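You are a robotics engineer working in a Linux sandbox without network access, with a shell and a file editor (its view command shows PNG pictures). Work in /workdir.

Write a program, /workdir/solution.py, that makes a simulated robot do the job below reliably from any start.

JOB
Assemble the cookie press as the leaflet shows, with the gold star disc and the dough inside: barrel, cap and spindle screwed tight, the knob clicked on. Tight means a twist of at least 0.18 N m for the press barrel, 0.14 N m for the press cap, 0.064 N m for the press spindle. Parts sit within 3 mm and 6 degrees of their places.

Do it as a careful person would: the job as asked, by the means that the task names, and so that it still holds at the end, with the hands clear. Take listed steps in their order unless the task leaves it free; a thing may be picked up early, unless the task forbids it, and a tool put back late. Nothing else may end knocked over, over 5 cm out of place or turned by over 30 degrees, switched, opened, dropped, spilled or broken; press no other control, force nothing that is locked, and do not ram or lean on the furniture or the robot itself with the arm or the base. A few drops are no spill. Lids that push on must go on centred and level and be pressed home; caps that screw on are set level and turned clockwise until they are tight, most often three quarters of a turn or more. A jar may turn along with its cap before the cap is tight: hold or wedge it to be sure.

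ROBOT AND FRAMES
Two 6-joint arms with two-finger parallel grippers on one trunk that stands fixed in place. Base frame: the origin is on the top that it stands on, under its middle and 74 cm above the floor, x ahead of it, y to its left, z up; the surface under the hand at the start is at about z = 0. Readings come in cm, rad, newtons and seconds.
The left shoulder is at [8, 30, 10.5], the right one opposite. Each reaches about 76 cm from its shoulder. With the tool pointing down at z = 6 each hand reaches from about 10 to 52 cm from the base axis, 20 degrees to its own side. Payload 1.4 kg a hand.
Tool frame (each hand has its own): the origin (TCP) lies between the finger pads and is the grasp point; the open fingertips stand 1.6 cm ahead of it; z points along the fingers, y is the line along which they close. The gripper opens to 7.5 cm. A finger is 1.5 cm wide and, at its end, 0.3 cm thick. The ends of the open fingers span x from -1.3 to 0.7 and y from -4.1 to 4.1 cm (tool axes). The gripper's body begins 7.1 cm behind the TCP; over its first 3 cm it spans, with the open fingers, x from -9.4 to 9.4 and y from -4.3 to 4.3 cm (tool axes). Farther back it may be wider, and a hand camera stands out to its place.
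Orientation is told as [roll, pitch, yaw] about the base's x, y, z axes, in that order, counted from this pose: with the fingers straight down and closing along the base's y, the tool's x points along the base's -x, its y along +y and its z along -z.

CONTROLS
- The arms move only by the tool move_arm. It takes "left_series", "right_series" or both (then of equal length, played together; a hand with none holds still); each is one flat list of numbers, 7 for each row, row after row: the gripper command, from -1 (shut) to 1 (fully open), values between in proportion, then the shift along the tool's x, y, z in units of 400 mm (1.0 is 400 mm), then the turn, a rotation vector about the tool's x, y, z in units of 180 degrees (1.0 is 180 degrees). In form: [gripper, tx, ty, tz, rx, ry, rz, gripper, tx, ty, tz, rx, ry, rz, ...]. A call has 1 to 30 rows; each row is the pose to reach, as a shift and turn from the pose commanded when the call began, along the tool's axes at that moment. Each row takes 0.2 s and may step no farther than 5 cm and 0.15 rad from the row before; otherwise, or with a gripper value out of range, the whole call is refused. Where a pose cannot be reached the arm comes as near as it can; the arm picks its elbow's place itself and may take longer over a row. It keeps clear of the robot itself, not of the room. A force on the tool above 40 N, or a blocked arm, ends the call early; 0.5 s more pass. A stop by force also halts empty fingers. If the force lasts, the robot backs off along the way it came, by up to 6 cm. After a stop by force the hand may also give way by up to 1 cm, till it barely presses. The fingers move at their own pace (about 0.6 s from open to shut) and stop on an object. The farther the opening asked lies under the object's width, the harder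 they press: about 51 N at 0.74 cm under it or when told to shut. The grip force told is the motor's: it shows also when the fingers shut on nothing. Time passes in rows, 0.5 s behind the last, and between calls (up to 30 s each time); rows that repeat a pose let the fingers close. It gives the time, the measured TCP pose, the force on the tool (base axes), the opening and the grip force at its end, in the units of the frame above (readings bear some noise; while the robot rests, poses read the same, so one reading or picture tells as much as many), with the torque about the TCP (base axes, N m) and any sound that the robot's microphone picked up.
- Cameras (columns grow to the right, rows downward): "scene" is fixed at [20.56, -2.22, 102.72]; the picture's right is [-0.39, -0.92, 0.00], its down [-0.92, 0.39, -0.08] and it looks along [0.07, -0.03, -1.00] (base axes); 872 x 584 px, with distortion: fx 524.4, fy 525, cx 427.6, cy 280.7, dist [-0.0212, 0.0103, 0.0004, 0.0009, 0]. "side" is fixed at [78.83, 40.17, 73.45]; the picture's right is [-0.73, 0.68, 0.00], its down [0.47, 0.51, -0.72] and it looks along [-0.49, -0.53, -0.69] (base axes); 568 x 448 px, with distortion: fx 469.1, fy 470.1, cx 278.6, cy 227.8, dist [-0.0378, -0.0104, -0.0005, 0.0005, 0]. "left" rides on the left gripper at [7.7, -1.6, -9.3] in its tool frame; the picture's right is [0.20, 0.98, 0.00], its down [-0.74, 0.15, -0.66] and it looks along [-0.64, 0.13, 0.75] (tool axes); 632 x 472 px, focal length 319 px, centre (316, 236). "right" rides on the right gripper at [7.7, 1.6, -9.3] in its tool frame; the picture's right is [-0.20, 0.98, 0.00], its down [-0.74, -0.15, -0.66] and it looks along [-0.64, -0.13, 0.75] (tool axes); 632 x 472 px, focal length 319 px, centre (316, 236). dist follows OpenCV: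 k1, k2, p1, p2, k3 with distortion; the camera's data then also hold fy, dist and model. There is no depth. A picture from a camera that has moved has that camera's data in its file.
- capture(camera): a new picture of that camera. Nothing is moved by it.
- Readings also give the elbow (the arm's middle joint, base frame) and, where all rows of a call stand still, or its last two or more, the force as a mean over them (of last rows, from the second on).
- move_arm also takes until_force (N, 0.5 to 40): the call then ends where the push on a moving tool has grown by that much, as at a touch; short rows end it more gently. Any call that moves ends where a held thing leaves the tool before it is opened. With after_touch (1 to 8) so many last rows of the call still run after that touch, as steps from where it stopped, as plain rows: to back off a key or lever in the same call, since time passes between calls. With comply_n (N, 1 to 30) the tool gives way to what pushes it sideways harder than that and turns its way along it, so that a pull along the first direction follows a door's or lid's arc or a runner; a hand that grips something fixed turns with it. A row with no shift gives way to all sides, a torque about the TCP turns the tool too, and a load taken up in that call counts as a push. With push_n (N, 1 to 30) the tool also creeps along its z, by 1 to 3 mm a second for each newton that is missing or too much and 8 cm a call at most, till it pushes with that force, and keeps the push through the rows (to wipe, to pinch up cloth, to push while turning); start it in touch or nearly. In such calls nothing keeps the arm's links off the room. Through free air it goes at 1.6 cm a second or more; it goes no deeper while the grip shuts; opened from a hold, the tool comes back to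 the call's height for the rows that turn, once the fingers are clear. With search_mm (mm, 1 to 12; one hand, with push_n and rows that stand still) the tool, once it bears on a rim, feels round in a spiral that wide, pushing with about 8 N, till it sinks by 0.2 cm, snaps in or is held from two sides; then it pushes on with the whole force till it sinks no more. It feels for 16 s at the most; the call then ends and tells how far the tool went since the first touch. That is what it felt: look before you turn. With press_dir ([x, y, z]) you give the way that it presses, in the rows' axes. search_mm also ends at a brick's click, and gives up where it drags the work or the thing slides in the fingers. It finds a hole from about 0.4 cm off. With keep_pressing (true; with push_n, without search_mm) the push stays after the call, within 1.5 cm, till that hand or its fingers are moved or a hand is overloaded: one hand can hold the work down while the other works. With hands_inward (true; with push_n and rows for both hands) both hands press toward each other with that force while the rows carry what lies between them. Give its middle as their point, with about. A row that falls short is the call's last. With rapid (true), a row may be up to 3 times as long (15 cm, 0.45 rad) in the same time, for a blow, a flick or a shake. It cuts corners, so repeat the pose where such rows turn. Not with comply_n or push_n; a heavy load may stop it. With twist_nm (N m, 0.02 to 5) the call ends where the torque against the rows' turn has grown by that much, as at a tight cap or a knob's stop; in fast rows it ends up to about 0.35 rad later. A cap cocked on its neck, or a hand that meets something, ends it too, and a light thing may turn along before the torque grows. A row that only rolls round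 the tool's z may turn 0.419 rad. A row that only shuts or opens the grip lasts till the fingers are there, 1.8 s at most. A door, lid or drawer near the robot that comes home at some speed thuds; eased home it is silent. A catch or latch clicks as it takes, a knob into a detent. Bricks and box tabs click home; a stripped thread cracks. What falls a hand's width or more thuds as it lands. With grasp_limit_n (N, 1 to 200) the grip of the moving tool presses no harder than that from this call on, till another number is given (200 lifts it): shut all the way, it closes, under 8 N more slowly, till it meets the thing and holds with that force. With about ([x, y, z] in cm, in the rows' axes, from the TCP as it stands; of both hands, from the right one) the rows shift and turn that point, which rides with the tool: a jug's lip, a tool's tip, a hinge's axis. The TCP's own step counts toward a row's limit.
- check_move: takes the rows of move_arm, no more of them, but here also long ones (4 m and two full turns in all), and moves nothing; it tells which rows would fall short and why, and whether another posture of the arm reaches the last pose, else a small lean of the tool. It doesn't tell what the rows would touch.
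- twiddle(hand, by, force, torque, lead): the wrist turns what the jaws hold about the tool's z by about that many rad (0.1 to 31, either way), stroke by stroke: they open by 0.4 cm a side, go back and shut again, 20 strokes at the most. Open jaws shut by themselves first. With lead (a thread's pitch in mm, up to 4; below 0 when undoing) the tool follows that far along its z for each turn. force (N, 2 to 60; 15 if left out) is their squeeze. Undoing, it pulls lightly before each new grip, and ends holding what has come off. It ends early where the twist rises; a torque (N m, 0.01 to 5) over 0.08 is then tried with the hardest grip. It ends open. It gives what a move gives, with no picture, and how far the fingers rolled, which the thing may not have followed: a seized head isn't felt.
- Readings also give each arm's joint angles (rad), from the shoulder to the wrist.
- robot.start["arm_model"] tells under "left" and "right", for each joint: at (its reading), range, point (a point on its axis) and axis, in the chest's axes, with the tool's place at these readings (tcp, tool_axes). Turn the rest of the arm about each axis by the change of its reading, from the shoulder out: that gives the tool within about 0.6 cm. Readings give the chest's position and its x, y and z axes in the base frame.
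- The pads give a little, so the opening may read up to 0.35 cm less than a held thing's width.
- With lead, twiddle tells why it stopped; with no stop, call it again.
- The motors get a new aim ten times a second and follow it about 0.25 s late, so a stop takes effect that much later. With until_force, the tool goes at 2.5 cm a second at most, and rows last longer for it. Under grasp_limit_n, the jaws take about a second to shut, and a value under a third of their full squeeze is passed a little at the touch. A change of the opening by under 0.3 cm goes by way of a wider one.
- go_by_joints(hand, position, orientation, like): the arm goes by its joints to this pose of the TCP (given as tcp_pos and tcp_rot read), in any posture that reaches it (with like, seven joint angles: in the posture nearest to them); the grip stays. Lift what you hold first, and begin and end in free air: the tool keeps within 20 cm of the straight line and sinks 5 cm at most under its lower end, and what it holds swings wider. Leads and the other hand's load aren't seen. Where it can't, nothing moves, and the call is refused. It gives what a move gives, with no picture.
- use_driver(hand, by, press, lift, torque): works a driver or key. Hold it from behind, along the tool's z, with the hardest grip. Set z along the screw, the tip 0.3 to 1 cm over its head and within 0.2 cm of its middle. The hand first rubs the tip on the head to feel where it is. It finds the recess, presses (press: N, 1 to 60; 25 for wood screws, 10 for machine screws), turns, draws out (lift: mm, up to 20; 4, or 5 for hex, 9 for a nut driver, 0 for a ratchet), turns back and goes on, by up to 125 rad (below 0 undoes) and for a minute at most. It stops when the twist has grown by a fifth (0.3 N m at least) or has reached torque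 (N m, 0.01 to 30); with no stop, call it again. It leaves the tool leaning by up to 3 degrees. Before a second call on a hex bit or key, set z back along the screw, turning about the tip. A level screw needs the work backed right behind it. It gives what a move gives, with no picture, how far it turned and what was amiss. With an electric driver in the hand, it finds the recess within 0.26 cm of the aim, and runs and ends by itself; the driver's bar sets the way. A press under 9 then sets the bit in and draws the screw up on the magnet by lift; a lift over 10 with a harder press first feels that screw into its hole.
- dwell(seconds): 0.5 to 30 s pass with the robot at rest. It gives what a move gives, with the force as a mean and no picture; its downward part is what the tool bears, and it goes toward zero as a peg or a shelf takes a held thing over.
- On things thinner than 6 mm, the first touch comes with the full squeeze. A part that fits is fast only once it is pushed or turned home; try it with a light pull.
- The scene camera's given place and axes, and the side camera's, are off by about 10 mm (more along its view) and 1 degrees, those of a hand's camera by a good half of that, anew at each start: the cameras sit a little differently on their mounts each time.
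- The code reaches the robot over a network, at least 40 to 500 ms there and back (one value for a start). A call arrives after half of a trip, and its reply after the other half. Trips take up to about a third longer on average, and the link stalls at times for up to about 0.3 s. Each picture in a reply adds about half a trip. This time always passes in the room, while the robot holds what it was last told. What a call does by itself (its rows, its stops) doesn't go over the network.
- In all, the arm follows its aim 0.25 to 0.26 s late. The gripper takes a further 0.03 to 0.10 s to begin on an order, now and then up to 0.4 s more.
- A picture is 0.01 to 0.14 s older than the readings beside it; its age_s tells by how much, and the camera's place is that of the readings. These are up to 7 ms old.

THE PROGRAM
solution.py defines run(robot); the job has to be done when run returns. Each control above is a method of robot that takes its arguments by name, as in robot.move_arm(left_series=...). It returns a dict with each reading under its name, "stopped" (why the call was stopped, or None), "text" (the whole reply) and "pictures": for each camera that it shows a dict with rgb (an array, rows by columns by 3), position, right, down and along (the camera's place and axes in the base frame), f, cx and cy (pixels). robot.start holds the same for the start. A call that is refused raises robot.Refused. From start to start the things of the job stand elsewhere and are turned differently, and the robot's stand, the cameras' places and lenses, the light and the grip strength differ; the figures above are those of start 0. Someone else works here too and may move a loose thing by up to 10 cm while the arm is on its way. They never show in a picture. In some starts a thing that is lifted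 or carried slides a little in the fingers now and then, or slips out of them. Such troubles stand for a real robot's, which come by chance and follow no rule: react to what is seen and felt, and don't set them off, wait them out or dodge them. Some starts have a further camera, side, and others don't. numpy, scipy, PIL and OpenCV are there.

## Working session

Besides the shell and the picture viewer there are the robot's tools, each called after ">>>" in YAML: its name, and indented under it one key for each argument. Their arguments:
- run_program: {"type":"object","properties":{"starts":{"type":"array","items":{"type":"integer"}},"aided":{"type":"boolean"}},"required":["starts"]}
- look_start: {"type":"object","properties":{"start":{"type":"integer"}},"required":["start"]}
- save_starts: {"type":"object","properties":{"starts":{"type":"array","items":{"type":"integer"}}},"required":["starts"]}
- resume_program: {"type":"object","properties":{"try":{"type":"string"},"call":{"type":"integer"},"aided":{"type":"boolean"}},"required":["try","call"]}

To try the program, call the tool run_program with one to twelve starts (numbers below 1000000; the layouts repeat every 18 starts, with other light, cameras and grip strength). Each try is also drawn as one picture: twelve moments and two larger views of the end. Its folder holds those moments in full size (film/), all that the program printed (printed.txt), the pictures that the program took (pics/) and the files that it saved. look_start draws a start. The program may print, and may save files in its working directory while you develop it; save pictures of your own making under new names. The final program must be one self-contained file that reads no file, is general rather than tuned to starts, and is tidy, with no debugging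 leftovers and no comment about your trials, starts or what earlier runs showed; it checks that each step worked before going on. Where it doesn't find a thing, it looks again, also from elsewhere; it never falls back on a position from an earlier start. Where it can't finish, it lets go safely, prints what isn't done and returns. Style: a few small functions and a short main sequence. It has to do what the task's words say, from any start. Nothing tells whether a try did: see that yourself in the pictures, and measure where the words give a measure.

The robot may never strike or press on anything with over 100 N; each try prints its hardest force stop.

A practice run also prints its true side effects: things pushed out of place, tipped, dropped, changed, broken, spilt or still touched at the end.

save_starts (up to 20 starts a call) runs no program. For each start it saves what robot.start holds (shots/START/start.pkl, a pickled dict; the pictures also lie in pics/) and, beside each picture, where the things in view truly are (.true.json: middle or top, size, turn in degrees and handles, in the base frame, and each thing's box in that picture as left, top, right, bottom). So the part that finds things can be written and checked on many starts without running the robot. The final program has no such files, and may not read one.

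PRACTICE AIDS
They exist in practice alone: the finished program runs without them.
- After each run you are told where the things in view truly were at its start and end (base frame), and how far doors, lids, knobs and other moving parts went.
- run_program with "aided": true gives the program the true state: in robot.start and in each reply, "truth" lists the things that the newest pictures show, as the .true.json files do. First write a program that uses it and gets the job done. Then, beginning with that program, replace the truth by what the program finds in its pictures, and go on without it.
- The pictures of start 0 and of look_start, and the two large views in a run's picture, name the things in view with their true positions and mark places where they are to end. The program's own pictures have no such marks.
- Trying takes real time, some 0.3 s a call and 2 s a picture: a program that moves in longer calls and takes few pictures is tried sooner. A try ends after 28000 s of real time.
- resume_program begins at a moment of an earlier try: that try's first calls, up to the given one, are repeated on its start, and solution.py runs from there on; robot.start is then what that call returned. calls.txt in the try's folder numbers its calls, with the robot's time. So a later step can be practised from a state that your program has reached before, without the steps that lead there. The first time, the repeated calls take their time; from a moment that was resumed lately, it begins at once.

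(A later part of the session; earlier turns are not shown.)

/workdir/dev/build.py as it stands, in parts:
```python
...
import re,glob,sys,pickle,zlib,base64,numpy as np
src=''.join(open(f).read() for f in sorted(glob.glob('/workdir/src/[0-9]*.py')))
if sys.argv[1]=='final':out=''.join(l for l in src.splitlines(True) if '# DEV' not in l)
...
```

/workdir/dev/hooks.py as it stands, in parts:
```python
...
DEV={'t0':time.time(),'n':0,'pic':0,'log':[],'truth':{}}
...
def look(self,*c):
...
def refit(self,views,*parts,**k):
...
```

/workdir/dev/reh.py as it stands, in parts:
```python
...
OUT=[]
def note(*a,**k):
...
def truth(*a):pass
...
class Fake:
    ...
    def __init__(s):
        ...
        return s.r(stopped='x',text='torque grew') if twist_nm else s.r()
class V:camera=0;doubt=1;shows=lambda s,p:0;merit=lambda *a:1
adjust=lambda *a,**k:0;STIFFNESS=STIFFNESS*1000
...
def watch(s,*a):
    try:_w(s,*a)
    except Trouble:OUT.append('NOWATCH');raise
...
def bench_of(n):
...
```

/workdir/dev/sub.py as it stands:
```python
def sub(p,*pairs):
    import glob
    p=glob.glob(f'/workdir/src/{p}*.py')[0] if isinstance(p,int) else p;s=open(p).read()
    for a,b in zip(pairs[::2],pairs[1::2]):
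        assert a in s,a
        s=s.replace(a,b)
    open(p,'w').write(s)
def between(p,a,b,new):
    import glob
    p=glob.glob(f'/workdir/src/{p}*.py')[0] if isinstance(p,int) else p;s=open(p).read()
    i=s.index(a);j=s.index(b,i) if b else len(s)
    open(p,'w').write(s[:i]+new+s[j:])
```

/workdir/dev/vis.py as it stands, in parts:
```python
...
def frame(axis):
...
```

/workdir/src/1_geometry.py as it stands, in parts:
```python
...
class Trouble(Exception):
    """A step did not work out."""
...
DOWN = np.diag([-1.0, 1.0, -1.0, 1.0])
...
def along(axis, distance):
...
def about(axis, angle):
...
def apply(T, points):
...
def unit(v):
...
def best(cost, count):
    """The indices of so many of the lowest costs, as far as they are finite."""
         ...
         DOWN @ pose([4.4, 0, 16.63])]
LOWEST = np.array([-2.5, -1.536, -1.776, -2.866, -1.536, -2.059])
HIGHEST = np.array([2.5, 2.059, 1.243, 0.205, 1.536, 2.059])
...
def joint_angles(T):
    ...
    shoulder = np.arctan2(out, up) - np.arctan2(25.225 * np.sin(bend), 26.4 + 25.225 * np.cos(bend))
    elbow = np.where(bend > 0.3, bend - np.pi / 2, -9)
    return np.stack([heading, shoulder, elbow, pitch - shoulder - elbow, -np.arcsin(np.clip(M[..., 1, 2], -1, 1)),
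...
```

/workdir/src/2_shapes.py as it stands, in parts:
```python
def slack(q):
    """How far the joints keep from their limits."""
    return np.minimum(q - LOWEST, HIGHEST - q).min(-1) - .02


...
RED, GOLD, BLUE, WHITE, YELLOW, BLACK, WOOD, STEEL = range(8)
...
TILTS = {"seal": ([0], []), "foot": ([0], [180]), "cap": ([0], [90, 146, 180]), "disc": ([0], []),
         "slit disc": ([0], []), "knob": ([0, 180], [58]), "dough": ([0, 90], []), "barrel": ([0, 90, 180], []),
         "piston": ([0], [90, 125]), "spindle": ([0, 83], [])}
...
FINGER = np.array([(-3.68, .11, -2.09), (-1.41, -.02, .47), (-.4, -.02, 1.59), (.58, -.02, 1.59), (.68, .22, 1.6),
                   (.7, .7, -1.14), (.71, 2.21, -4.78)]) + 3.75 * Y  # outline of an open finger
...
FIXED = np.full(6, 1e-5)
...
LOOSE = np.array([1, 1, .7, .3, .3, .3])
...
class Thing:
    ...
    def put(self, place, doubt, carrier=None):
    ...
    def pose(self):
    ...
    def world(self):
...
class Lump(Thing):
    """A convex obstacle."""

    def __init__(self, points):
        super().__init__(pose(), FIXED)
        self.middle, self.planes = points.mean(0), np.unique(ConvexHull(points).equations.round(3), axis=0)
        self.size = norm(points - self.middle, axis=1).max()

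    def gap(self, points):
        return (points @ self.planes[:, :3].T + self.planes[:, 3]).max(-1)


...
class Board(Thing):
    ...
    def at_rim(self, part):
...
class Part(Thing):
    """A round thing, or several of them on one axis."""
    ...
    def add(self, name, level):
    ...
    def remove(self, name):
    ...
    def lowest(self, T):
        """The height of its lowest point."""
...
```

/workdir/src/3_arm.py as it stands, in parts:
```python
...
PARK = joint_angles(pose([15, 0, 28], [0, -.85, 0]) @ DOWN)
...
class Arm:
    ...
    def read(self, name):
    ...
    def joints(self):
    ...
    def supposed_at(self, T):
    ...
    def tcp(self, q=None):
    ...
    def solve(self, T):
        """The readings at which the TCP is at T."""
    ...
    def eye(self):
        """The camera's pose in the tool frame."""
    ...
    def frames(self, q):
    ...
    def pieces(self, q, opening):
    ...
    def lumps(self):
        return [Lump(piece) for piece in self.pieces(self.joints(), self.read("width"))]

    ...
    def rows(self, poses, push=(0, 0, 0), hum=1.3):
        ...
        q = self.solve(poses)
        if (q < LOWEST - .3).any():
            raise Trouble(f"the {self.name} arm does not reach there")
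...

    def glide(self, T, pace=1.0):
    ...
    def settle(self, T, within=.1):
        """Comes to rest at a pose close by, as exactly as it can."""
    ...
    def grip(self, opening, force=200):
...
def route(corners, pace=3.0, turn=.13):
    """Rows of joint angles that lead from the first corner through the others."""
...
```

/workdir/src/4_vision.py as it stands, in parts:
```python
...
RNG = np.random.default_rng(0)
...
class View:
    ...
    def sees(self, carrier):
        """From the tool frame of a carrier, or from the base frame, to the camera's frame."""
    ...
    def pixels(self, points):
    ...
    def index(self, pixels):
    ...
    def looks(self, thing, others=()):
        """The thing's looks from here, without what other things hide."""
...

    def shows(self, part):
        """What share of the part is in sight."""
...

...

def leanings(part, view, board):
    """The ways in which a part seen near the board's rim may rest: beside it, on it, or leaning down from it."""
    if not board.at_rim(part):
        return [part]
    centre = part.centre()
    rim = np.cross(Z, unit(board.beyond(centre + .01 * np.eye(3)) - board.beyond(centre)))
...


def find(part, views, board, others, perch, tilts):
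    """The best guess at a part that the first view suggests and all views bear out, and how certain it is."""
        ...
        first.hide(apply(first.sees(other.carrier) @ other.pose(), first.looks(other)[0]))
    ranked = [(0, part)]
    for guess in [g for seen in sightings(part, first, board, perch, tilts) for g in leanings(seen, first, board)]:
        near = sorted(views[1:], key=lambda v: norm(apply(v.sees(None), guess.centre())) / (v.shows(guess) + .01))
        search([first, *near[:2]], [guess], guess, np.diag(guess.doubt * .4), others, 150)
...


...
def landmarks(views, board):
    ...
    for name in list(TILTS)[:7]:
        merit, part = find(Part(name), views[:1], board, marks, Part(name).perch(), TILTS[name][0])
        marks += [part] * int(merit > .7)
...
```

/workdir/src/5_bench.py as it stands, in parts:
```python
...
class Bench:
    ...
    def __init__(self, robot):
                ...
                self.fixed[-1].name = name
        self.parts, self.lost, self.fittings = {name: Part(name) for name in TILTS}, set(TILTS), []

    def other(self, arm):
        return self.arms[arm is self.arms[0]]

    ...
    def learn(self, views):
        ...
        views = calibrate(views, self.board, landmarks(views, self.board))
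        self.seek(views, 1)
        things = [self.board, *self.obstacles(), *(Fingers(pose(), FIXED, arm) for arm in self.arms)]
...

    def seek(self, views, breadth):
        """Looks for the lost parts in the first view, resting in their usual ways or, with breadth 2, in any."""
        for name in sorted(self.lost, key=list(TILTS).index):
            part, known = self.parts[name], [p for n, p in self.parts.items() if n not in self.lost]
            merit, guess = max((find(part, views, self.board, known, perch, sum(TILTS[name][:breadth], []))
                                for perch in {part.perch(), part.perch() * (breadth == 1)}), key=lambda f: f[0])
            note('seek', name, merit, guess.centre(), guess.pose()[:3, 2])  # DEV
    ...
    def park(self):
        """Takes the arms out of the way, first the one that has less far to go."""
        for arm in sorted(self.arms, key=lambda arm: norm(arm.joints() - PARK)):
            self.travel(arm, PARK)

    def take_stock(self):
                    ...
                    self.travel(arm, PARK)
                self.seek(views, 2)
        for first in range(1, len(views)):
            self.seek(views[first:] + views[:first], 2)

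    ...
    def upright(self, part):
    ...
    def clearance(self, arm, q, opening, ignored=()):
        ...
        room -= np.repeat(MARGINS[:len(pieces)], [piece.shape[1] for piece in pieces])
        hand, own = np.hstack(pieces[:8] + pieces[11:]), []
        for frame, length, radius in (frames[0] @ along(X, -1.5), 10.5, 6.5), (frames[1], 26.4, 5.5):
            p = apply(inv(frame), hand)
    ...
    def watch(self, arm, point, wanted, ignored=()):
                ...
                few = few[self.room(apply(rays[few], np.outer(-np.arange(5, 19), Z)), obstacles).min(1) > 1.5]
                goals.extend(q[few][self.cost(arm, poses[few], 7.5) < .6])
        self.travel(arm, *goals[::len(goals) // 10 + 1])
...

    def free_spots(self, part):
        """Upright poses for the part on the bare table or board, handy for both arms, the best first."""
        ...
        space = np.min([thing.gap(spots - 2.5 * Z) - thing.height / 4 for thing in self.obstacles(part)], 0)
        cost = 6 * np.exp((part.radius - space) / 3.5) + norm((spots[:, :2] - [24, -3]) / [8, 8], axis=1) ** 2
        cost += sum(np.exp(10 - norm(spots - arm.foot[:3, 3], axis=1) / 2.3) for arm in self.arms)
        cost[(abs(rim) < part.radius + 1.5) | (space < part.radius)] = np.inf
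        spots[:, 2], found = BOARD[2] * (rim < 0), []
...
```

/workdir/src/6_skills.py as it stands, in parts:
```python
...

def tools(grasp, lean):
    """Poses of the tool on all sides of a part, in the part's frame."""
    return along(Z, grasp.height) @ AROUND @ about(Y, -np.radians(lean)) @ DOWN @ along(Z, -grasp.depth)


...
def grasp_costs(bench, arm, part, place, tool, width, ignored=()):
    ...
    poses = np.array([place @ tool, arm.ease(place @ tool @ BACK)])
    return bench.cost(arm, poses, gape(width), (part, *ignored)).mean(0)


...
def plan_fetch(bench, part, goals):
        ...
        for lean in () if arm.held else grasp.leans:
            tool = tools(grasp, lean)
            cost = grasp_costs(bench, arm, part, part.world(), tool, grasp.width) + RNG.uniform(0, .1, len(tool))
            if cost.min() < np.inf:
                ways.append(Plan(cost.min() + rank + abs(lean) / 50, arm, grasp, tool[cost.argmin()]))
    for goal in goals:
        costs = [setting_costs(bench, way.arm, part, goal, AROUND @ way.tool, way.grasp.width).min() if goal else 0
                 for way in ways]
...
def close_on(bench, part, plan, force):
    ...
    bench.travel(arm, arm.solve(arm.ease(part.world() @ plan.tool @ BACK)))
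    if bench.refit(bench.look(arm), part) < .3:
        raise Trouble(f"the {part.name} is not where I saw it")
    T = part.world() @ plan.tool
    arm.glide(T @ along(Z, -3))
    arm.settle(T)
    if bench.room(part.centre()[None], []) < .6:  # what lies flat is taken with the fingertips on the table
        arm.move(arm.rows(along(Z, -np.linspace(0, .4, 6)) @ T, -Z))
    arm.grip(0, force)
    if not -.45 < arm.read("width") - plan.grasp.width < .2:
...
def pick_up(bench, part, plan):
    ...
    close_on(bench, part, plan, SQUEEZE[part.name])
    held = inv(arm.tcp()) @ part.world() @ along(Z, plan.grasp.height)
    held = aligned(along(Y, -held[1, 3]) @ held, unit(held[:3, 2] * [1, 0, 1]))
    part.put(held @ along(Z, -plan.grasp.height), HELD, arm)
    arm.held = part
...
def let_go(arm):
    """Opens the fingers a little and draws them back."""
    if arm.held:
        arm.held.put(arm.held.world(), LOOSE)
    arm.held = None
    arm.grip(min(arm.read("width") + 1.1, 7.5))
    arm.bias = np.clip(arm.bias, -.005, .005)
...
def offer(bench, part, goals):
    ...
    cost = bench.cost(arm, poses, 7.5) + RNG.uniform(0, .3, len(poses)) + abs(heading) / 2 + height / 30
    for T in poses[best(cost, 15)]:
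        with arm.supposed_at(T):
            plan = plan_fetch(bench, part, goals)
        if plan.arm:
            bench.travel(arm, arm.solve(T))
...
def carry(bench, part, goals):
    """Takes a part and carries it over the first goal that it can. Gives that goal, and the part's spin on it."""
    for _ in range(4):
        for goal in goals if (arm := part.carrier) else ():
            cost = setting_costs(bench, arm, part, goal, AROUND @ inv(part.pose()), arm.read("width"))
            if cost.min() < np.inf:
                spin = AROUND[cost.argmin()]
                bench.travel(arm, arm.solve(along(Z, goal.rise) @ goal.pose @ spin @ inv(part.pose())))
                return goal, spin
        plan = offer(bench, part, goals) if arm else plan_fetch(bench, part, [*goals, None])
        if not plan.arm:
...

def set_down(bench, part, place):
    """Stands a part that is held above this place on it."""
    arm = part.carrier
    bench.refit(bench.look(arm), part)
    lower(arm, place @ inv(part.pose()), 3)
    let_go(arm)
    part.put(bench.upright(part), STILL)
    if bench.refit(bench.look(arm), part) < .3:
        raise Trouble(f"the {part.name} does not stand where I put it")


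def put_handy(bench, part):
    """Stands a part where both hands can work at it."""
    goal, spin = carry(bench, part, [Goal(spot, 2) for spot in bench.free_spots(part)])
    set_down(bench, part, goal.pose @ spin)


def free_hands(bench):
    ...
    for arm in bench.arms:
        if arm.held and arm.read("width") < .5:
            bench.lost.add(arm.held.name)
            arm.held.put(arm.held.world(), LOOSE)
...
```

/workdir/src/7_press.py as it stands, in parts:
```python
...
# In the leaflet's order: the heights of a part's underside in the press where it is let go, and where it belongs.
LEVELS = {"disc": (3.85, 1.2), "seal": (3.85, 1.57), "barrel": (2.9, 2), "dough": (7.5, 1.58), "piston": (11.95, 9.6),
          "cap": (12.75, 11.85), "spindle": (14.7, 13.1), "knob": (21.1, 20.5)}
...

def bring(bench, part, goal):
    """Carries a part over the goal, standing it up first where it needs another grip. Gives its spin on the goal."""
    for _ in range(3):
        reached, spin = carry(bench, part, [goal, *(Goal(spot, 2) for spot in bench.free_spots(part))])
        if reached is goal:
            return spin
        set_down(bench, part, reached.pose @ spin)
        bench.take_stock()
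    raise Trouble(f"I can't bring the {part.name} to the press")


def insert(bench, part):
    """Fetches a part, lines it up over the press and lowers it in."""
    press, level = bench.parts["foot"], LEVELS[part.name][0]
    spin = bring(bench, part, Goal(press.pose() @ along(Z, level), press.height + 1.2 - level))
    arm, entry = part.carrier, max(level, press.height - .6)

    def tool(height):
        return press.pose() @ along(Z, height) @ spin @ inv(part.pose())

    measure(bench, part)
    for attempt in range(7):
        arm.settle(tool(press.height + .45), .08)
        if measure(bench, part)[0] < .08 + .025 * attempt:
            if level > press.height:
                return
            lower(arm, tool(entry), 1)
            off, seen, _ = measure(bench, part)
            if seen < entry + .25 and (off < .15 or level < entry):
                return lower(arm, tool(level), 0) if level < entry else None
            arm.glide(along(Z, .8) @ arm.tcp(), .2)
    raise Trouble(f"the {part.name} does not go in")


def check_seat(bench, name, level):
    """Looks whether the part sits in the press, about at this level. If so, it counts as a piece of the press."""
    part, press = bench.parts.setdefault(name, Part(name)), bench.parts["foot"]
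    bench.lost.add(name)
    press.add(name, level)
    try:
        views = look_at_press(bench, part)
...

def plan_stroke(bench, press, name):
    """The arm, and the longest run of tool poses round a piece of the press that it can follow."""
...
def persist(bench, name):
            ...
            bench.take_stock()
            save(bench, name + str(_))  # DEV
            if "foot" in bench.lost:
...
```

View /workdir/v/m.png

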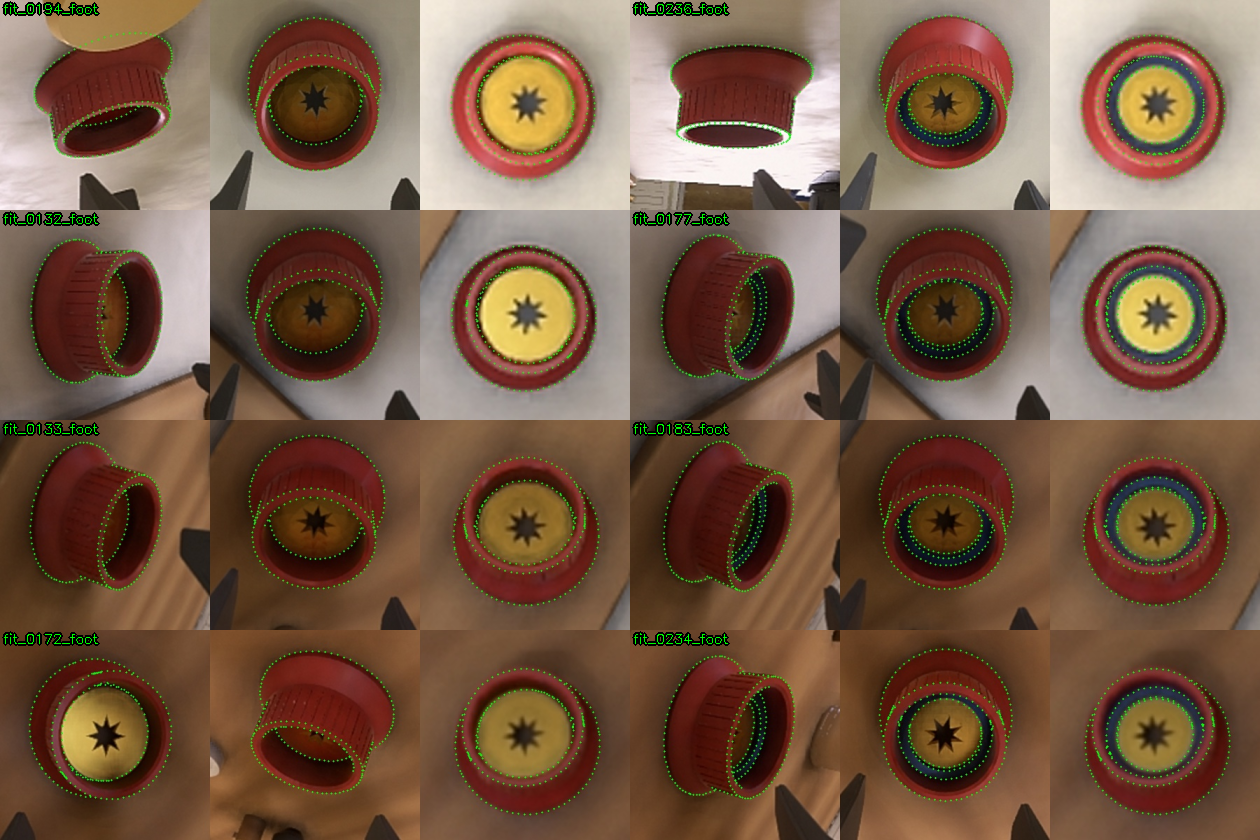

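```bash
cd /workdir; cp -r src /tmp/src035; cat > /tmp/e.py <<'E'
exec(open('/workdir/dev/sub.py').read())
import glob
def anysub(*pairs):
    for a,b in zip(pairs[::2],pairs[1::2]):
        fs=[f for f in glob.glob('/workdir/src/[0-9]*.py') if a in open(f).read()]
        assert len(fs)==1,(a,fs)
        sub(fs[0],a,b)
open('/workdir/dev/sub.py','a').write('''def anysub(*pairs):
    import glob
    for a,b in zip(pairs[::2],pairs[1::2]):
        fs=[f for f in glob.glob('/workdir/src/[0-9]*.py') if a in open(f).read()]
        assert len(fs)==1,(a,fs)
        sub(fs[0],a,b)
''')
anysub('LOWEST = np.array([-2.5, -1.536, -1.776,','LOWEST = np.array([-2.5, -1.536, -1.37,',
'np.where(bend > 0.3,','np.where(bend > 0,',
'''    """How far the joints keep from their limits."""
    return np.minimum(q - LOWEST, HIGHEST - q).min(-1) - .02''','''    """How far the joints keep from their limits. A stretched elbow counts for less: it adds little reach."""
    return np.minimum((q - LOWEST) * [1, 1, .5, 1, 1, 1], HIGHEST - q).min(-1) - .02''',
'if (q < LOWEST - .3).any():','if slack(q).min() < -.5:',
'''        hand, own = np.hstack(pieces[:8] + pieces[11:]), []
''','''        hand = np.hstack(pieces[:8] + pieces[11:])
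        own = [(inv(frames[0]) @ frames[4])[:, 0, 3] - .5]  # over the first joint's axis, the wrist would flip
''',
'''        for arm in sorted(self.arms, key=lambda arm: norm(arm.joints() - PARK)):
            self.travel(arm, PARK)
''','''        first, second = sorted(self.arms, key=lambda arm: norm(arm.joints() - PARK))
        with contextlib.suppress(Trouble):
            self.travel(first, PARK)
        self.travel(second, PARK)
        self.travel(first, PARK)
''',
'''                goals.extend(q[few][self.cost(arm, poses[few], 7.5) < .6])''','''                goals.extend(q[few][self.clearance(arm, q[few], 7.5) > 3] if len(few) else [])''',
'''set(TILTS), []

    def other''','''set(TILTS), []
        self.whim = .1  # how much chance there is in the choice of a grasp

    def other''',
# symmetric dough
'''def tools(grasp, lean):
    """Poses of the tool on all sides of a part, in the part's frame."""
    return along(Z, grasp.height) @ AROUND @ about(Y, -np.radians(lean)) @ DOWN @ along(Z, -grasp.depth)
''','''def turns(part):
    """The turns that leave a part as it is."""
    return np.r_[AROUND, AROUND @ pose(part.height * Z, np.pi * X)] if part.name == "dough" else AROUND


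def tools(grasp, lean, sides=AROUND):
    """Poses of the tool on all sides of a part, in the part's frame."""
    return sides @ along(Z, grasp.height) @ about(Y, -np.radians(lean)) @ DOWN @ along(Z, -grasp.depth)
''',
'''    return bench.cost(arm, poses, gape(width), (part, *ignored)).mean(0)
''','''    cost = bench.cost(arm, poses, gape(width), (part, *ignored)).mean(0)
    return np.maximum(cost, bench.cost(arm, poses[0], width, [part])) if part.carrier else cost
''',
'''            tool = tools(grasp, lean)
            cost = grasp_costs(bench, arm, part, part.world(), tool, grasp.width) + RNG.uniform(0, .1, len(tool))
''','''            tool = tools(grasp, lean, turns(part))
            cost = grasp_costs(bench, arm, part, part.world(), tool, grasp.width)
            cost += bench.whim * (RNG.random() + RNG.random(len(tool)))
''',
'goal, AROUND @ way.tool, way','goal, turns(part) @ way.tool, way',
'''    if bench.refit(bench.look(arm), part) < .3:
        raise Trouble(f"the {part.name} is not where I saw it")''','''    if bench.refit(bench.look(arm), part) < .3:
        bench.lost |= set() if part.carrier else {part.name}
        raise Trouble(f"the {part.name} is not where I saw it")''',
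'''    arm.settle(T)
''','''    arm.settle(T)
    if norm((arm.tcp() - T)[:3, 3]) > .6:
        raise Trouble(f"the hand does not get to the {part.name}")
''',
'''    held = inv(arm.tcp()) @ part.world() @ along(Z, plan.grasp.height)
''','''    height = apply(plan.tool, plan.grasp.depth * Z)[0, 2]
    held = inv(arm.tcp()) @ part.world() @ along(Z, height)
''','held @ along(Z, -plan.grasp.height)','held @ along(Z, -height)',
'''Gives that goal, and the part's spin on it."""''','''Gives that goal."""''',
'''goal, AROUND @ inv(part.pose()), arm.read("width"))
            if cost.min() < np.inf:
                spin = AROUND[cost.argmin()]
                bench.travel(arm, arm.solve(along(Z, goal.rise) @ goal.pose @ spin @ inv(part.pose())))
                return goal, spin
''','''goal, turns(part) @ inv(part.pose()), arm.read("width"))
            if cost.min() < np.inf:
                turn = turns(part)[np.argmin(cost + bench.whim / 2 * RNG.random(len(cost)))]
                part.put(part.pose() @ inv(turn), HELD, arm)
                bench.travel(arm, arm.solve(along(Z, goal.rise) @ goal.pose @ inv(part.pose())))
                return goal
''',
'''    for T in poses[best(cost, 15)]:
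        with arm.supposed_at(T):
            plan = plan_fetch(bench, part, goals)
''','''    for wanted, T in itertools.product([goals[:3], [None]], poses[best(cost, 15)]):
        with arm.supposed_at(T):
            plan = plan_fetch(bench, part, wanted)
''',
'''def put_handy(bench, part):
    """Stands a part where both hands can work at it."""
    goal, spin = carry(bench, part, [Goal(spot, 2) for spot in bench.free_spots(part)])
    set_down(bench, part, goal.pose @ spin)
''','''def havens(bench, part):
    """Goals at which a part can be put down. At need, a squat one is let go on its edge."""
    spots = bench.free_spots(part)
    if spots and part.height < 4 and part.name != "knob":
        spots.extend(spots[0] @ AROUND[::6] @ pose(part.radius / 2 * Z, np.pi / 6 * Y))
    return [Goal(spot @ along(Z, .3), 1.7) for spot in spots]


def put_handy(bench, part):
    """Stands a part where both hands can work at it."""
    set_down(bench, part, carry(bench, part, havens(bench, part)))
''',
'''def set_down(bench, part, place):
    """Stands a part that is held above this place on it."""''','''def set_down(bench, part, haven):
    """Puts down a part that is held above a haven."""''',
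'lower(arm, place @ inv(part.pose()), 3)','lower(arm, haven.pose @ along(Z, -.3) @ inv(part.pose()), 3)',
'''        if arm.held and arm.read("width") < .5:
''','''        if arm.held:
            arm.grip(0, SQUEEZE[arm.held.name])
        if arm.held and arm.read("width") < .5:
''',
# vision
'''    def shows(self, part):''','''    def paint(self, part, others):
        """How much of a thin part's face shows in its colour, less how much of it shows in those around it."""
        face, colours = self.looks(part, others)[2:]
        at = self.index(self.pixels(apply(self.sees(None) @ part.pose(), face)))
        rival = np.max([self.sample(0, colour, at) for colour in {RED, GOLD, BLUE} - {*colours}], 0)
        return np.sign(self.sample(0, colours, at) - rival) @ self.free[at]

    def shows(self, part):''',
'''def leanings(part, view, board):
    """The ways in which a part seen near the board's rim may rest: beside it, on it, or leaning down from it."""
    if not board.at_rim(part):
        return [part]
''','''def leanings(part, view, board, anyhow):
    """The ways in which a part may rest. Near the board's rim: beside it, on it, or leaning down from it."""
    if not board.at_rim(part):
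        return [part] + [Part(part.name, part.pose(), LOOSE)] * anyhow
''',
'def find(part, views, board, others, perch, tilts):','def find(part, views, board, others, perch, anyhow=False):',
'''    for guess in [g for seen in sightings(part, first, board, perch, tilts) for g in leanings(seen, first, board)]:
''','''    for guess in [g for one in seen for g in leanings(one, first, board, anyhow)]:
''',
'''    ranked = [(0, part)]
''','''    often, seldom = TILTS[part.name]
    seen, ranked = sightings(part, first, board, perch, often + seldom * anyhow), [(0, part)]
''',
'Part(name).perch(), TILTS[name][0])','Part(name).perch())',
'''    def seek(self, views, breadth):
        """Looks for the lost parts in the first view, resting in their usual ways or, with breadth 2, in any."""''','''    def seek(self, views, anyhow=True):
        """Looks for the lost parts in the first view, resting anyhow or only in their usual ways."""''',
'''perch, sum(TILTS[name][:breadth], []))
                                for perch in {part.perch(), part.perch() * (breadth == 1)})''','''perch, anyhow)
                                for perch in {part.perch(), part.perch() * (not anyhow)})''',
'self.seek(views, 1)','self.seek(views, anyhow=False)','self.seek(views, 2)','self.seek(views)','views[:first], 2)','views[:first])',
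# press
'"disc": (3.85, 1.2), "seal": (3.85, 1.57)','"disc": (4.5, 1.2), "seal": (4.5, 1.57)',
)
between(7,'def bring','def plan_stroke','''def bring(bench, part, goal):
    """Carries a part over the goal, standing it up first where it needs another grip."""
    for _ in range(3):
        if (reached := carry(bench, part, [goal, *havens(bench, part)])) is goal:
            return
        set_down(bench, part, reached)
        bench.take_stock()
        bench.whim += .5
    raise Trouble(f"I can't bring the {part.name} to the press")


def insert(bench, part):
    """Fetches a part, lines it up over the press and lowers it in. A thin one is left to drop from the mouth."""
    press, level = bench.parts["foot"], LEVELS[part.name][0]
    bring(bench, part, Goal(press.pose() @ along(Z, level), press.height + 1.4 - level))
    arm, entry = part.carrier, max(level, press.height - .6)

    def tool(height):
        return press.pose() @ along(Z, height) @ inv(part.pose())

    measure(bench, part)
    for attempt in range(7):
        fingertips = apply(inv(part.pose()), FINGER * [1, 0, 1])[:, 2].min()
        arm.settle(tool(press.height + max(.45, .3 - fingertips * (level > press.height))), .08)
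        if measure(bench, part)[0] < .08 + .02 * attempt:
            if level > press.height:
                return
            lower(arm, tool(entry), 1)
            off, seen, _ = measure(bench, part)
            if seen < entry + .25 and (off < max(.15, press.height - seen - .15) or level < entry):
                return lower(arm, tool(level), 0) if level < entry else None
            arm.glide(along(Z, .8) @ arm.tcp(), .2)
    raise Trouble(f"the {part.name} does not go in")


def cocked(views, press, name):
    """The direction of a thin part's high side, if it hangs askew in the foot."""
    seat = LEVELS[name][1]
    poses = press.pose() @ [along(Z, seat), *AROUND[::3] @ pose([-.25, 0, seat / 2 + 1.6], (3.3 - seat) / 4.6 * Y)]
    paint = np.array([sum(view.paint(Part(name, T), [press]) for view in views) for T in poses])
    note('cocked', paint[1:].max() - paint[0])  # DEV
    return -unit(poses[paint.argmax(), :3, 0] * [1, 1, 0]) if paint.max() > paint[0] + 22 else None


def poke(bench, name, side):
    """Presses the high side of a thin part down into the foot, with shut fingers."""
    press = bench.parts["foot"]
    poses = pose(1.2 * side) @ press.pose() @ along(Z, press.height + 2.6) @ AROUND @ DOWN
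    costs = [bench.cost(arm, poses, 0) - 6 * poses[:, :3, 0] @ side for arm in bench.arms]
    _, arm, _, T = cheapest(Plan(cost.min(), arm, None, poses[cost.argmin()]) for arm, cost in zip(bench.arms, costs))
    if arm:
        arm.grip(0, 20)
        bench.travel(arm, arm.solve(T))
        arm.settle(T)
        lower(arm, along(Z, LEVELS[name][1] - press.height - .3) @ T, 4)
        arm.glide(T)


def check_seat(bench, name, level):
    """Looks whether the part sits in the press, about at this level. If so, it counts as a piece of the press."""
    part, press = bench.parts.setdefault(name, Part(name)), bench.parts["foot"]
    bench.lost.add(name)
    press.add(name, level)
    try:
        views = look_at_press(bench, part)
        bench.park()
        views += bench.look(bench.fixed[0])
        bench.refit(views, press)
    finally:
        press.remove(name)
    part.put(press.pose() @ along(Z, level), SITTING)
    if part.perch() and (side := cocked(views, press, name)) is not None:
        poke(bench, name, side)
        bench.lost.remove(name)
        raise Trouble(f"the {name} hung askew")
    adjust(views, [part, press])
    off, seen, tilt = offset(part, press)
    note('seat', name, np.array([off, seen, tilt]), np.array([view.merit(part, [press]) for view in views]))  # DEV
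    truth(bench, 'foot', part.name)  # DEV
    if max(view.merit(part, [press]) for view in views) < .33:
        raise Trouble(f"I don't see the {name} in the press")
    start, seat = LEVELS[name]
    if off > .45 or tilt > .1 or not seat - .35 < seen < (start if name in TWISTS else seat) + .35:
        raise Trouble(f"the {name} does not sit right")
    bench.lost.remove(name)
    del bench.parts[name]
    press.add(name, level if abs(seen - level) < .35 else seen)


''')
anysub('''    for _ in range(4):
        try:
            free_hands(bench)
''','''    for attempt in range(5):
        bench.whim = .1 + .7 * attempt
        try:
            free_hands(bench)
''','name + str(_)','name + str(attempt)')
E
python3 /tmp/e.py && sed -i 's/class V:camera=0;doubt=1;/class V:camera=0;doubt=1;paint=lambda *a:0;/' dev/reh.py && (python3 dev/reh.py 0 2 4 6 8 10 12 14 16 > /tmp/a.txt & python3 dev/reh.py 1 3 5 7 9 11 13 15 17 > /tmp/b.txt; wait); cat /tmp/a.txt /tmp/b.txt
```

```text
L 0 44s |foot r-0/0.5 [18. -2.] |disc l-0/1.0 |seal l-0/1.3 |barr l25/0.7 l-0/-25.0 r20/0.0 l80/3.8 |doug r25/1.8 |pist r25/1.8 |cap r15/2.1 r10/-12.8 r20/0.0 l75/3.4 |spin r-65/4.5 r30/-6.2 r20/0.0 l70/3.1 |knob l35/1.6
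L 2 28s |foot r-0/0.5 [33. -3.] |disc l10/1.4 |seal l10/1.3 |barr l25/0.6 r20/-13.5 r10/0.0 l80/3.2 |doug r25/1.9 |pist r25/1.7 |cap r-30/3.2 r20/-11.5 r20/0.0 l80/3.1 |spin r80/2.7 r40/-7.0 r30/0.0 l70/2.7 |knob r35/1.5
L 4 33s |foot r-0/0.5 [21. -9.] |disc l-0/1.1 |seal l-0/1.3 |barr l25/0.6 r-0/-24.0 r-0/0.0 l80/3.5 |doug l25/1.8 |pist r15/1.5 |cap r15/2.1 r-0/-24.0 r-0/0.0 l80/3.5 |spin l95/3.3 r30/-6.2 r20/0.0 l70/3.2 |knob r50/2.3
L 6 28s |foot r-0/0.5 [21.  1.] |disc l-0/1.0 |seal l-0/1.5 |barr l25/0.6 l-0/-24.0 r-0/0.0 l80/3.6 |doug r25/1.9 |pist r15/1.5 |cap r25/2.3 l10/-16.8 r30/0.0 l75/3.3 |spin l50/2.1 r30/-5.2 r30/0.0 l70/2.9 |knob l35/1.8
L 8 36s |foot r-0/0.7 [20. -6.] |disc l-0/1.0 |seal l-0/1.3 |barr l25/0.5 r-0/-25.0 r-0/0.0 l75/3.4 |doug r25/1.9 |pist r15/2.0 |cap r15/2.1 r-0/-25.0 r20/0.0 l80/3.4 |spin r-65/5.6 r30/-7.2 r20/0.0 l70/3.0 |knob l50/2.0
L 10 33s |foot l-0/0.5 [21. -4.] |disc l-0/1.0 |seal l-0/1.1 |barr l15/0.6 r-0/-25.0 r-0/0.0 l80/3.2 |doug r25/1.8 |pist r15/1.9 |cap r15/2.1 r10/-17.8 l30/0.0 r75/3.4 |spin r35/1.4 r30/-6.2 r20/0.0 l70/3.0 |knob l35/1.6
L 12 35s |foot r-0/0.5 [20. -7.] |disc l-0/1.0 |seal l-0/1.2 |barr l25/0.6 r-0/-25.0 r-0/0.0 l80/3.3 |doug l25/1.8 |pist r15/1.5 |cap r15/2.1 r-0/-25.0 r20/0.0 l75/3.4 |spin r65/2.5 r30/-7.2 r20/0.0 l70/3.1 |knob l35/2.4
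L 14 28s |foot r-0/0.6 [33. -9.] |disc l20/1.6 |seal l20/1.7 |barr r25/0.6 r10/-17.8 r10/0.0 l75/3.6 |doug r25/1.9 |pist r25/1.8 |cap r15/2.3 r20/-12.5 l30/0.0 r80/3.5 |spin r35/0.9 r40/-7.0 r30/0.0 l70/2.7 |knob r35/1.6
L 16 28s |foot l-0/0.8 [21.  0.] |disc l-0/1.0 |seal l10/1.4 |barr l35/0.7 r-0/-24.0 r-0/0.0 l80/3.3 |doug l25/1.9 |pist r-30/1.9 |cap r-30/2.4 r10/-15.8 l30/0.0 r75/3.3 |spin r95/3.2 r30/-5.2 r30/0.0 l70/2.8 |knob r35/1.5
At the spindle: I find no way to handle the spindle.
At the spindle: I find no way to handle the spindle.
At the spindle: I find no way to handle the spindle.
At the spindle: I find no way to handle the spindle.
At the spindle: I find no way to handle the spindle.
L 1 85s |foot r-0/0.5 [ 27. -11.] |disc r20/1.7 |seal l20/1.7 NOWATCH NOWATCH |barr l25/0.7 r-0/-25.0 r10/0.0 l80/3.0 |doug r25/1.8 |pist r15/1.6 |cap r-30/2.7 r10/-14.8 r10/0.0 l80/3.1 |spin r-95/3.1 !! I find no way to handle the spindle !! I find no way to handle the spindle !! I find no way to handle the spindle !! I find no way to handle the spindle !! I find no way to handle the spindle |knob l50/1.9
L 3 40s |foot r-0/0.5 [ 21. -12.] |disc l10/1.3 NOWATCH NOWATCH NOWATCH |seal l10/1.4 NOWATCH NOWATCH NOWATCH |barr l-95/3.4 Hr65/3.2 r-0/-25.0 r-0/0.0 l80/3.1 |doug r25/1.8 |pist r15/1.5 |cap r15/2.8 r-0/-25.0 r10/0.0 l80/3.5 |spin r65/2.6 r20/-3.5 l30/0.0 r70/3.4 |knob l35/1.6 NOWATCH NOWATCH NOWATCH NOWATCH
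L 5 26s |foot r15/0.9 [37. -3.] |disc l10/1.5 |seal l20/1.6 |barr l80/4.2 r20/-12.5 r20/0.0 l80/3.5 |doug r80/3.1 |pist r25/1.7 |cap r-30/2.8 r20/-10.5 r30/0.0 l80/3.6 |spin r65/2.2 r50/-6.8 r30/0.0 l70/3.5 |knob r145/4.3 Hl35/3.8
L 7 37s |foot r-0/0.5 [20. -4.] |disc l-0/1.0 |seal l-0/1.4 |barr l25/0.6 r-0/-25.0 r-0/0.0 l80/3.2 |doug l25/1.8 |pist r15/1.4 |cap r15/2.5 r10/-17.8 r20/0.0 l80/3.3 |spin r80/4.7 r30/-6.2 r20/0.0 l70/3.0 |knob l35/1.6
L 9 34s |foot r-0/0.5 [21.  1.] |disc l-0/1.0 |seal l-0/1.3 |barr r35/0.8 l-0/-24.0 r-0/0.0 l80/3.6 |doug l25/1.8 |pist r15/1.5 |cap r15/2.1 l10/-16.8 r20/0.0 l80/3.5 |spin r35/1.4 r30/-5.2 r30/0.0 l70/2.9 |knob l35/1.5
L 11 36s |foot r-0/0.6 [16. -3.] |disc l-0/1.0 |seal l-0/1.4 |barr l25/0.5 r20/-12.5 r10/0.0 l80/4.2 |doug r25/1.8 |pist r15/1.5 |cap r15/2.0 r20/-10.5 r10/0.0 l75/3.5 |spin l35/0.8 r30/-6.2 l30/0.0 r70/3.4 |knob r35/2.1
L 13 32s |foot l15/1.0 [29.  4.] |disc l-0/1.0 |seal l-0/1.0 |barr l25/0.6 l10/-16.8 r20/0.0 l80/3.3 |doug r85/2.9 Hl80/3.2 |pist r25/1.8 |cap r-30/3.2 l20/-12.5 r20/0.0 l80/3.1 |spin r80/2.5 l40/-7.0 l30/0.0 r70/2.6 |knob r35/1.6
L 15 38s |foot r-0/0.5 [17.  1.] |disc l-0/1.0 NOWATCH NOWATCH |seal l-0/1.1 |barr l15/0.6 l10/-14.8 l30/0.0 r75/3.6 |doug l25/1.9 |pist l15/1.5 |cap r15/2.1 l10/-12.8 l30/0.0 r75/3.3 |spin r-50/2.6 r30/-5.2 l30/0.0 r70/3.1 |knob r35/1.5
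L 17 28s |foot r-0/0.6 [33. -3.] |disc l10/1.3 |seal l20/1.7 |barr l25/0.6 r20/-13.5 l20/0.0 r80/3.7 |doug l-85/4.0 |pist r25/1.8 |cap r-30/2.8 r20/-11.5 r20/0.0 l80/3.2 |spin l35/0.9 r40/-7.0 r30/0.0 l70/2.7 |knob r35/1.6
```

```bash
cd /workdir; cat > /tmp/e.py <<'E'
exec(open('/workdir/dev/sub.py').read())
between(6,'def havens','def put_handy','''def havens(bench, part):
    """Goals at which a part can be put down: upright or, at need, a long one lying and a squat one on its edge."""
    spots = bench.free_spots(part, part.radius) * (part.name != "spindle")
    if part.height > 4:
        lying = about(Z, [-.7, .7]) @ about(Y, np.radians(TILTS[part.name][0][1])) @ pose(-part.middle)
        spots += [spot @ along(Z, -part.lowest(T)) @ T for spot in bench.free_spots(part, part.size)[:3] for T in lying]
    elif spots and part.name != "knob":
        spots.extend(spots[0] @ AROUND[::6] @ pose(part.radius / 2 * Z, np.pi / 6 * Y))
    return [Goal(along(Z, .3) @ spot, 1.7) for spot in spots]


''')
anysub('haven.pose @ along(Z, -.3) @ inv(part.pose())','along(Z, -.3) @ haven.pose @ inv(part.pose())',
'''    part.put(bench.upright(part), STILL)
    if bench.refit(bench.look(arm), part) < .3:
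        raise Trouble(f"the {part.name} does not stand where I put it")''','''    part.put(bench.upright(part) if haven.pose[2, 2] > .5 else part.pose(), STILL)
    if bench.refit(bench.look(arm), part) < .3:
        bench.lost.add(part.name)
        raise Trouble(f"the {part.name} does not rest where I put it")''',
'def free_spots(self, part):','def free_spots(self, part, span):',
'np.exp((part.radius - space)','np.exp((span - space)','cost[(abs(rim) < part.radius + 1.5) | (space < part.radius)]','cost[(abs(rim) < span + 1.5) | (space < span)]',
'self.clearance(arm, q[few], 7.5) > 3]','self.clearance(arm, q[few], 7.5) > 1.2]',
'''    def __init__(self, points):
        super().__init__(pose(), FIXED)
''','''    def __init__(self, points, padding):
        super().__init__(pose(), FIXED)
''','''        self.size = norm(points - self.middle, axis=1).max()
''','''        self.size, self.padding = norm(points - self.middle, axis=1).max(), padding
''','self.planes[:, 3]).max(-1)','self.planes[:, 3]).max(-1) - self.padding',
'return [Lump(piece) for piece in self.pieces(self.joints(), self.read("width"))]','return list(map(Lump, self.pieces(self.joints(), self.read("width")), [0] * 8 + [.5, 2, 2]))')
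E
python3 /tmp/e.py; (python3 dev/reh.py 1 13 5 > /tmp/a.txt & python3 dev/reh.py 3 15 17 > /tmp/b.txt; wait); cat /tmp/a.txt /tmp/b.txt
```

```text
L 1 35s |foot r-0/0.5 [ 27. -11.] |disc r20/1.7 |seal l20/1.7 |barr l25/0.7 r-0/-25.0 r10/0.0 l80/3.0 |doug r25/1.8 |pist r15/1.6 |cap r-30/2.7 r10/-14.8 r10/0.0 l80/3.1 |spin r-95/5.1 r80/3.0 r30/-6.2 r30/0.0 l70/2.8 |knob l50/1.8
L 13 31s |foot l-15/1.0 [29.  4.] |disc l-0/1.0 |seal l-0/1.1 |barr r25/0.6 l10/-16.8 r20/0.0 l80/3.3 |doug r85/3.4 r80/3.3 |pist r25/1.7 |cap r-30/3.2 l20/-12.5 r20/0.0 l80/3.1 |spin r80/2.6 l40/-7.0 l30/0.0 r70/2.7 |knob r35/1.6
L 5 23s |foot l15/0.9 [37. -3.] |disc l10/1.6 |seal l10/1.5 |barr r80/4.3 r20/-12.5 r20/0.0 l80/3.6 |doug r80/3.0 |pist r25/1.7 |cap r-30/2.8 r20/-10.5 r30/0.0 l80/3.6 |spin r65/2.2 r50/-6.8 r30/0.0 l70/3.5 |knob r145/4.3 Hl35/3.6
At the barrel: the right arm has no clear way.
L 3 45s |foot r-0/0.5 [ 21. -12.] |disc l10/1.4 NOWATCH NOWATCH NOWATCH |seal l10/1.4 NOWATCH NOWATCH |barr r95/4.3 !! the right arm has no clear way r-65/2.4 r-0/-25.0 r-0/0.0 l80/3.1 |doug r25/1.8 |pist r15/1.5 |cap r15/2.9 r-0/-25.0 r10/0.0 l80/3.5 |spin r65/2.7 r20/-3.5 l30/0.0 r70/3.4 |knob l35/1.6
L 15 30s |foot r-0/0.4 [17.  1.] |disc l-0/0.9 |seal l-0/1.1 |barr l25/0.6 l10/-14.8 l30/0.0 r75/3.6 |doug l25/1.8 |pist l15/1.5 |cap r15/2.1 l10/-12.8 l30/0.0 r75/3.3 |spin r-50/2.5 r30/-5.2 l30/0.0 r70/3.1 |knob l35/1.5
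L 17 28s |foot r-0/0.6 [33. -3.] |disc l10/1.3 |seal l20/1.7 |barr l25/0.7 r20/-13.5 l20/0.0 r80/3.7 |doug l-85/4.1 |pist r25/1.7 |cap r-30/2.8 r20/-11.5 r20/0.0 l80/3.2 |spin r35/0.8 r40/-7.0 r30/0.0 l70/2.7 |knob r35/1.6
```

```bash
cd /workdir; cat > dev/t15.py <<'E'
__name__='x';exec(open('/workdir/dev/reh.py').read())
_t=Bench.travel
def travel(s,arm,*goals):
    try:_t(s,arm,*goals)
    except Trouble:
        print('FAIL',arm.name,len(goals),'from',arm.joints(),s.clearance(arm,arm.joints()[None],7),'other',s.other(arm).joints())
        for g in goals[:3]:
            q=route(np.array([arm.joints(),g]),2,.15);print('  ',g,s.clearance(arm,q,arm.read('width')))
        raise
Bench.travel=travel
b=bench_of(3)
for name in ['foot','disc','seal','barrel']:persist(b,name)
print(*OUT)
E
python3 dev/t15.py
```

```text
FAIL right 0 from [ 0.   -0.82 -0.01 -0.02 -0.   -0.  ] [2.91] other [-1.22  0.72 -0.73 -0.15  0.06  0.34]
FAIL right 0 from [ 0.   -0.82 -0.01 -0.02 -0.   -0.  ] [2.91] other [-1.22  0.72 -0.69 -0.19  0.06  0.34]
FAIL right 0 from [ 0.   -0.82 -0.01 -0.02 -0.   -0.  ] [2.54] other [-1.22  0.69 -0.83 -0.03  0.06  0.35]
FAIL right 0 from [ 0.   -0.82 -0.01 -0.02 -0.   -0.  ] [2.91] other [-1.21  0.72 -0.73 -0.14  0.09  0.51]
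FAIL right 0 from [ 0.   -0.82 -0.01 -0.02 -0.   -0.  ] [2.91] other [-1.21  0.72 -0.69 -0.18  0.09  0.51]
FAIL right 1 from [ 1.31  0.25  0.03 -0.26  0.09  1.8 ] [1.63] other [-0.   -0.82 -0.01 -0.02  0.    0.  ]
   [ 1.16  0.15  0.15 -0.28 -0.08 -1.86] [ 1.63  1.51  1.17  1.09  0.74 -0.17 -0.41 -0.46 -0.34  0.16  1.27  1.64  1.64  1.64  1.65  1.65  1.56 -0.24 -2.05 -3.42 -3.44 -3.11 -2.29 -0.63  1.35  1.7 ]
At the barrel: the right arm has no clear way.
r-0/0.5 l10/1.4 NOWATCH NOWATCH NOWATCH l10/1.4 NOWATCH NOWATCH r95/4.3 !! the right arm has no clear way r-65/2.4 r-0/-25.0 r-0/0.0 l80/3.1
```

```bash
cd /workdir; cat > dev/t15.py <<'E'
__name__='x';exec(open('/workdir/dev/reh.py').read())
self=b=bench_of(3);b.parts['foot'].put(pose([21,-12,0]),STILL);arm,other=b.arms;other.supposed=np.array([-1.22,.72,-.73,-.15,.06,.34]);point=np.array([21,-12,4.])
for lo,hi,asd in (18,33,.4),(15,36,.5):
    bearing, slope, away, roll, aside = RNG.uniform([0, .15, lo, 0, -asd], [6.3, 1.4, hi, 6.3, asd], (25000, 5)).T
    rays = pose(point) @ about(Z, bearing) @ about(Y, slope + np.pi / 2)
    poses = rays @ along(Z, -away) @ about(Z, roll) @ about(X, -.25) @ about(Y, aside) @ inv(arm.eye())
    q = arm.solve(poses);few=np.flatnonzero(slack(q)>.15);print(len(few),(slack(q)>.05).sum());few=np.flatnonzero(slack(q)>.05)
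    r=self.room(apply(rays[few], np.outer(-np.arange(5, 19), Z)), self.obstacles(b.parts['foot'])+other.lumps()).min(1);c=self.clearance(arm,q[few],7.5)
    print((r>1.5).sum(),(r>.7).sum(),(c>1.2).sum(),((r>1.5)&(c>1.2)).sum(),((r>.7)&(c>1.2)).sum())
    print(np.c_[bearing[few],slope[few],away[few],r,c,slack(q[few])][(c>1.2)&(r>.7)][:12])
E
python3 dev/t15.py
```

```text
2610 4000
467 972 3 0 0
[]
2972 4226
559 1087 1 0 0
[]
```

```bash
cd /workdir; cat >> dev/t15.py <<'E'
Q=q[few][:1500];P=arm.pieces(Q,7.5);fr=arm.frames(Q)
print('other',[(self.room(p,other.lumps()).min(1)-m>1.2).mean().round(2).item() for p,m in zip(P,MARGINS)])
print('things',[(self.room(p,self.obstacles()).min(1)-m>1.2).mean().round(2).item() for p,m in zip(P,MARGINS)])
w=(inv(fr[0]) @ fr[4])[:, 0, 3];print('wrist',(w>1.7).mean())
hand=np.hstack(P[:8])
for frame, length, radius in (fr[0] @ along(X, -1.5), 10.5, 6.5), (fr[1], 26.4, 5.5):
    p = apply(inv(frame), hand);print((norm(p - np.clip(p * Z, -length, 0), axis=2).min(1) - radius>1.2).mean())
for t in .5,0,-.5,-1:print(t,((c>t)&(r>1)).sum())
print(np.c_[bearing[few],slope[few],away[few],r,c,q[few]][(c>0)&(r>.7)][:12])
E
python3 dev/t15.py | tail -n +7
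```

```text
other [0.63, 0.41, 0.4, 0.39, 0.21, 0.18, 0.09, 0.26, 0.22, 0.32, 0.68]
things [0.97, 0.91, 0.92, 0.91, 0.82, 0.79, 0.7, 0.73, 0.64, 0.62, 0.72]
wrist 0.992
0.7633333333333333
0.726
0.5 1
0 2
-0.5 18
-1 34
[[ 6.27  0.78 23.06  1.11  0.49  2.21  0.37  0.57  0.08 -0.93  0.69]
 [ 1.27  0.42 25.45  0.71  0.74 -0.26 -0.18  0.45 -0.1   0.57  0.75]
 [ 6.29  1.   27.64  0.87  0.39  2.33 -0.25  0.59  0.02 -0.96  1.22]
 [ 6.27  1.03 25.49  0.83  1.11  2.19 -0.11  0.55  0.11 -0.87  1.1 ]
 [ 1.58  0.37 28.26  1.73  0.66 -0.33 -0.65  0.52 -0.09  0.82  1.82]
 [ 6.28  0.96 23.64  0.94  0.    2.12  0.15  0.5   0.13 -0.84  0.81]
 [ 0.12  0.73 25.35  0.86  0.53  2.38  0.33  0.63  0.08 -1.04  0.56]]
```

```bash
cd /workdir; cat > /tmp/e.py <<'E'
exec(open('/workdir/dev/sub.py').read())
anysub('RNG.uniform([0, .15, 18, 0, -.4], [6.3, 1.4, 33, 6.3, .4], (25000, 5)).T','RNG.uniform([0, .15, 18, 0, -.55], [6.3, 1.4, 45, 6.3, .55], (40000, 5)).T',
'np.where(slack(q) > .15, wish, np.inf), 4000), 20)','np.where(slack(q) > .1, wish, np.inf), 8000), 40)',
'''            return map(tuple, np.clip(found, LOWEST, HIGHEST))''','''            return map(tuple, [*np.clip(found, LOWEST, HIGHEST), PARK])''')
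E
python3 /tmp/e.py; sed -i "s/    try:_w(s,\*a)/    try:_w(s,*a);d=norm((a[0].tcp()@a[0].eye())[:3,3]-a[1]);OUT.extend([f'w{d:.0f}']*int(d>30))/" dev/reh.py;  (python3 dev/reh.py 1 11 > /tmp/a.txt & python3 dev/reh.py 3 15 > /tmp/b.txt; wait); cat /tmp/a.txt /tmp/b.txt
```

```text
L 1 52s |foot r-0/0.5 [ 27. -11.] |disc r20/1.7 |seal l20/1.7 |barr l25/0.6 r-0/-25.0 r10/0.0 l80/3.0 |doug r25/1.8 |pist r15/1.6 |cap r-30/2.8 r10/-14.8 r10/0.0 l80/3.1 |spin r-95/5.2 l95/3.2 r30/-6.2 r30/0.0 l70/2.8 |knob l50/1.9
L 11 53s |foot r-0/0.5 [16. -3.] |disc l-0/1.0 w30 |seal l-0/1.3 |barr l25/0.6 r20/-12.5 r10/0.0 l80/4.2 |doug r25/1.8 |pist r15/1.5 |cap r15/2.1 r20/-10.5 r10/0.0 l75/3.6 |spin l35/0.9 r30/-6.2 l30/0.0 r70/3.4 |knob r35/2.1
L 3 65s |foot r-0/0.5 [ 21. -12.] |disc l10/1.4 NOWATCH NOWATCH |seal l10/1.3 NOWATCH NOWATCH |barr r95/4.3 r-50/2.1 r-0/-25.0 r-0/0.0 l80/3.1 |doug r25/1.8 |pist r15/1.5 |cap r15/2.9 r-0/-25.0 r10/0.0 l80/3.5 |spin r65/2.7 r20/-3.5 l30/0.0 r70/3.4 |knob l35/1.6
L 15 50s |foot r-0/0.5 [17.  1.] |disc l-0/1.0 |seal l-0/1.1 |barr l15/0.6 l10/-14.8 l30/0.0 r75/3.6 |doug l25/1.8 |pist r15/1.5 |cap r15/2.2 l10/-12.8 l30/0.0 r75/3.3 |spin r-50/2.5 r30/-5.2 l30/0.0 r70/3.1 |knob r35/1.5
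```

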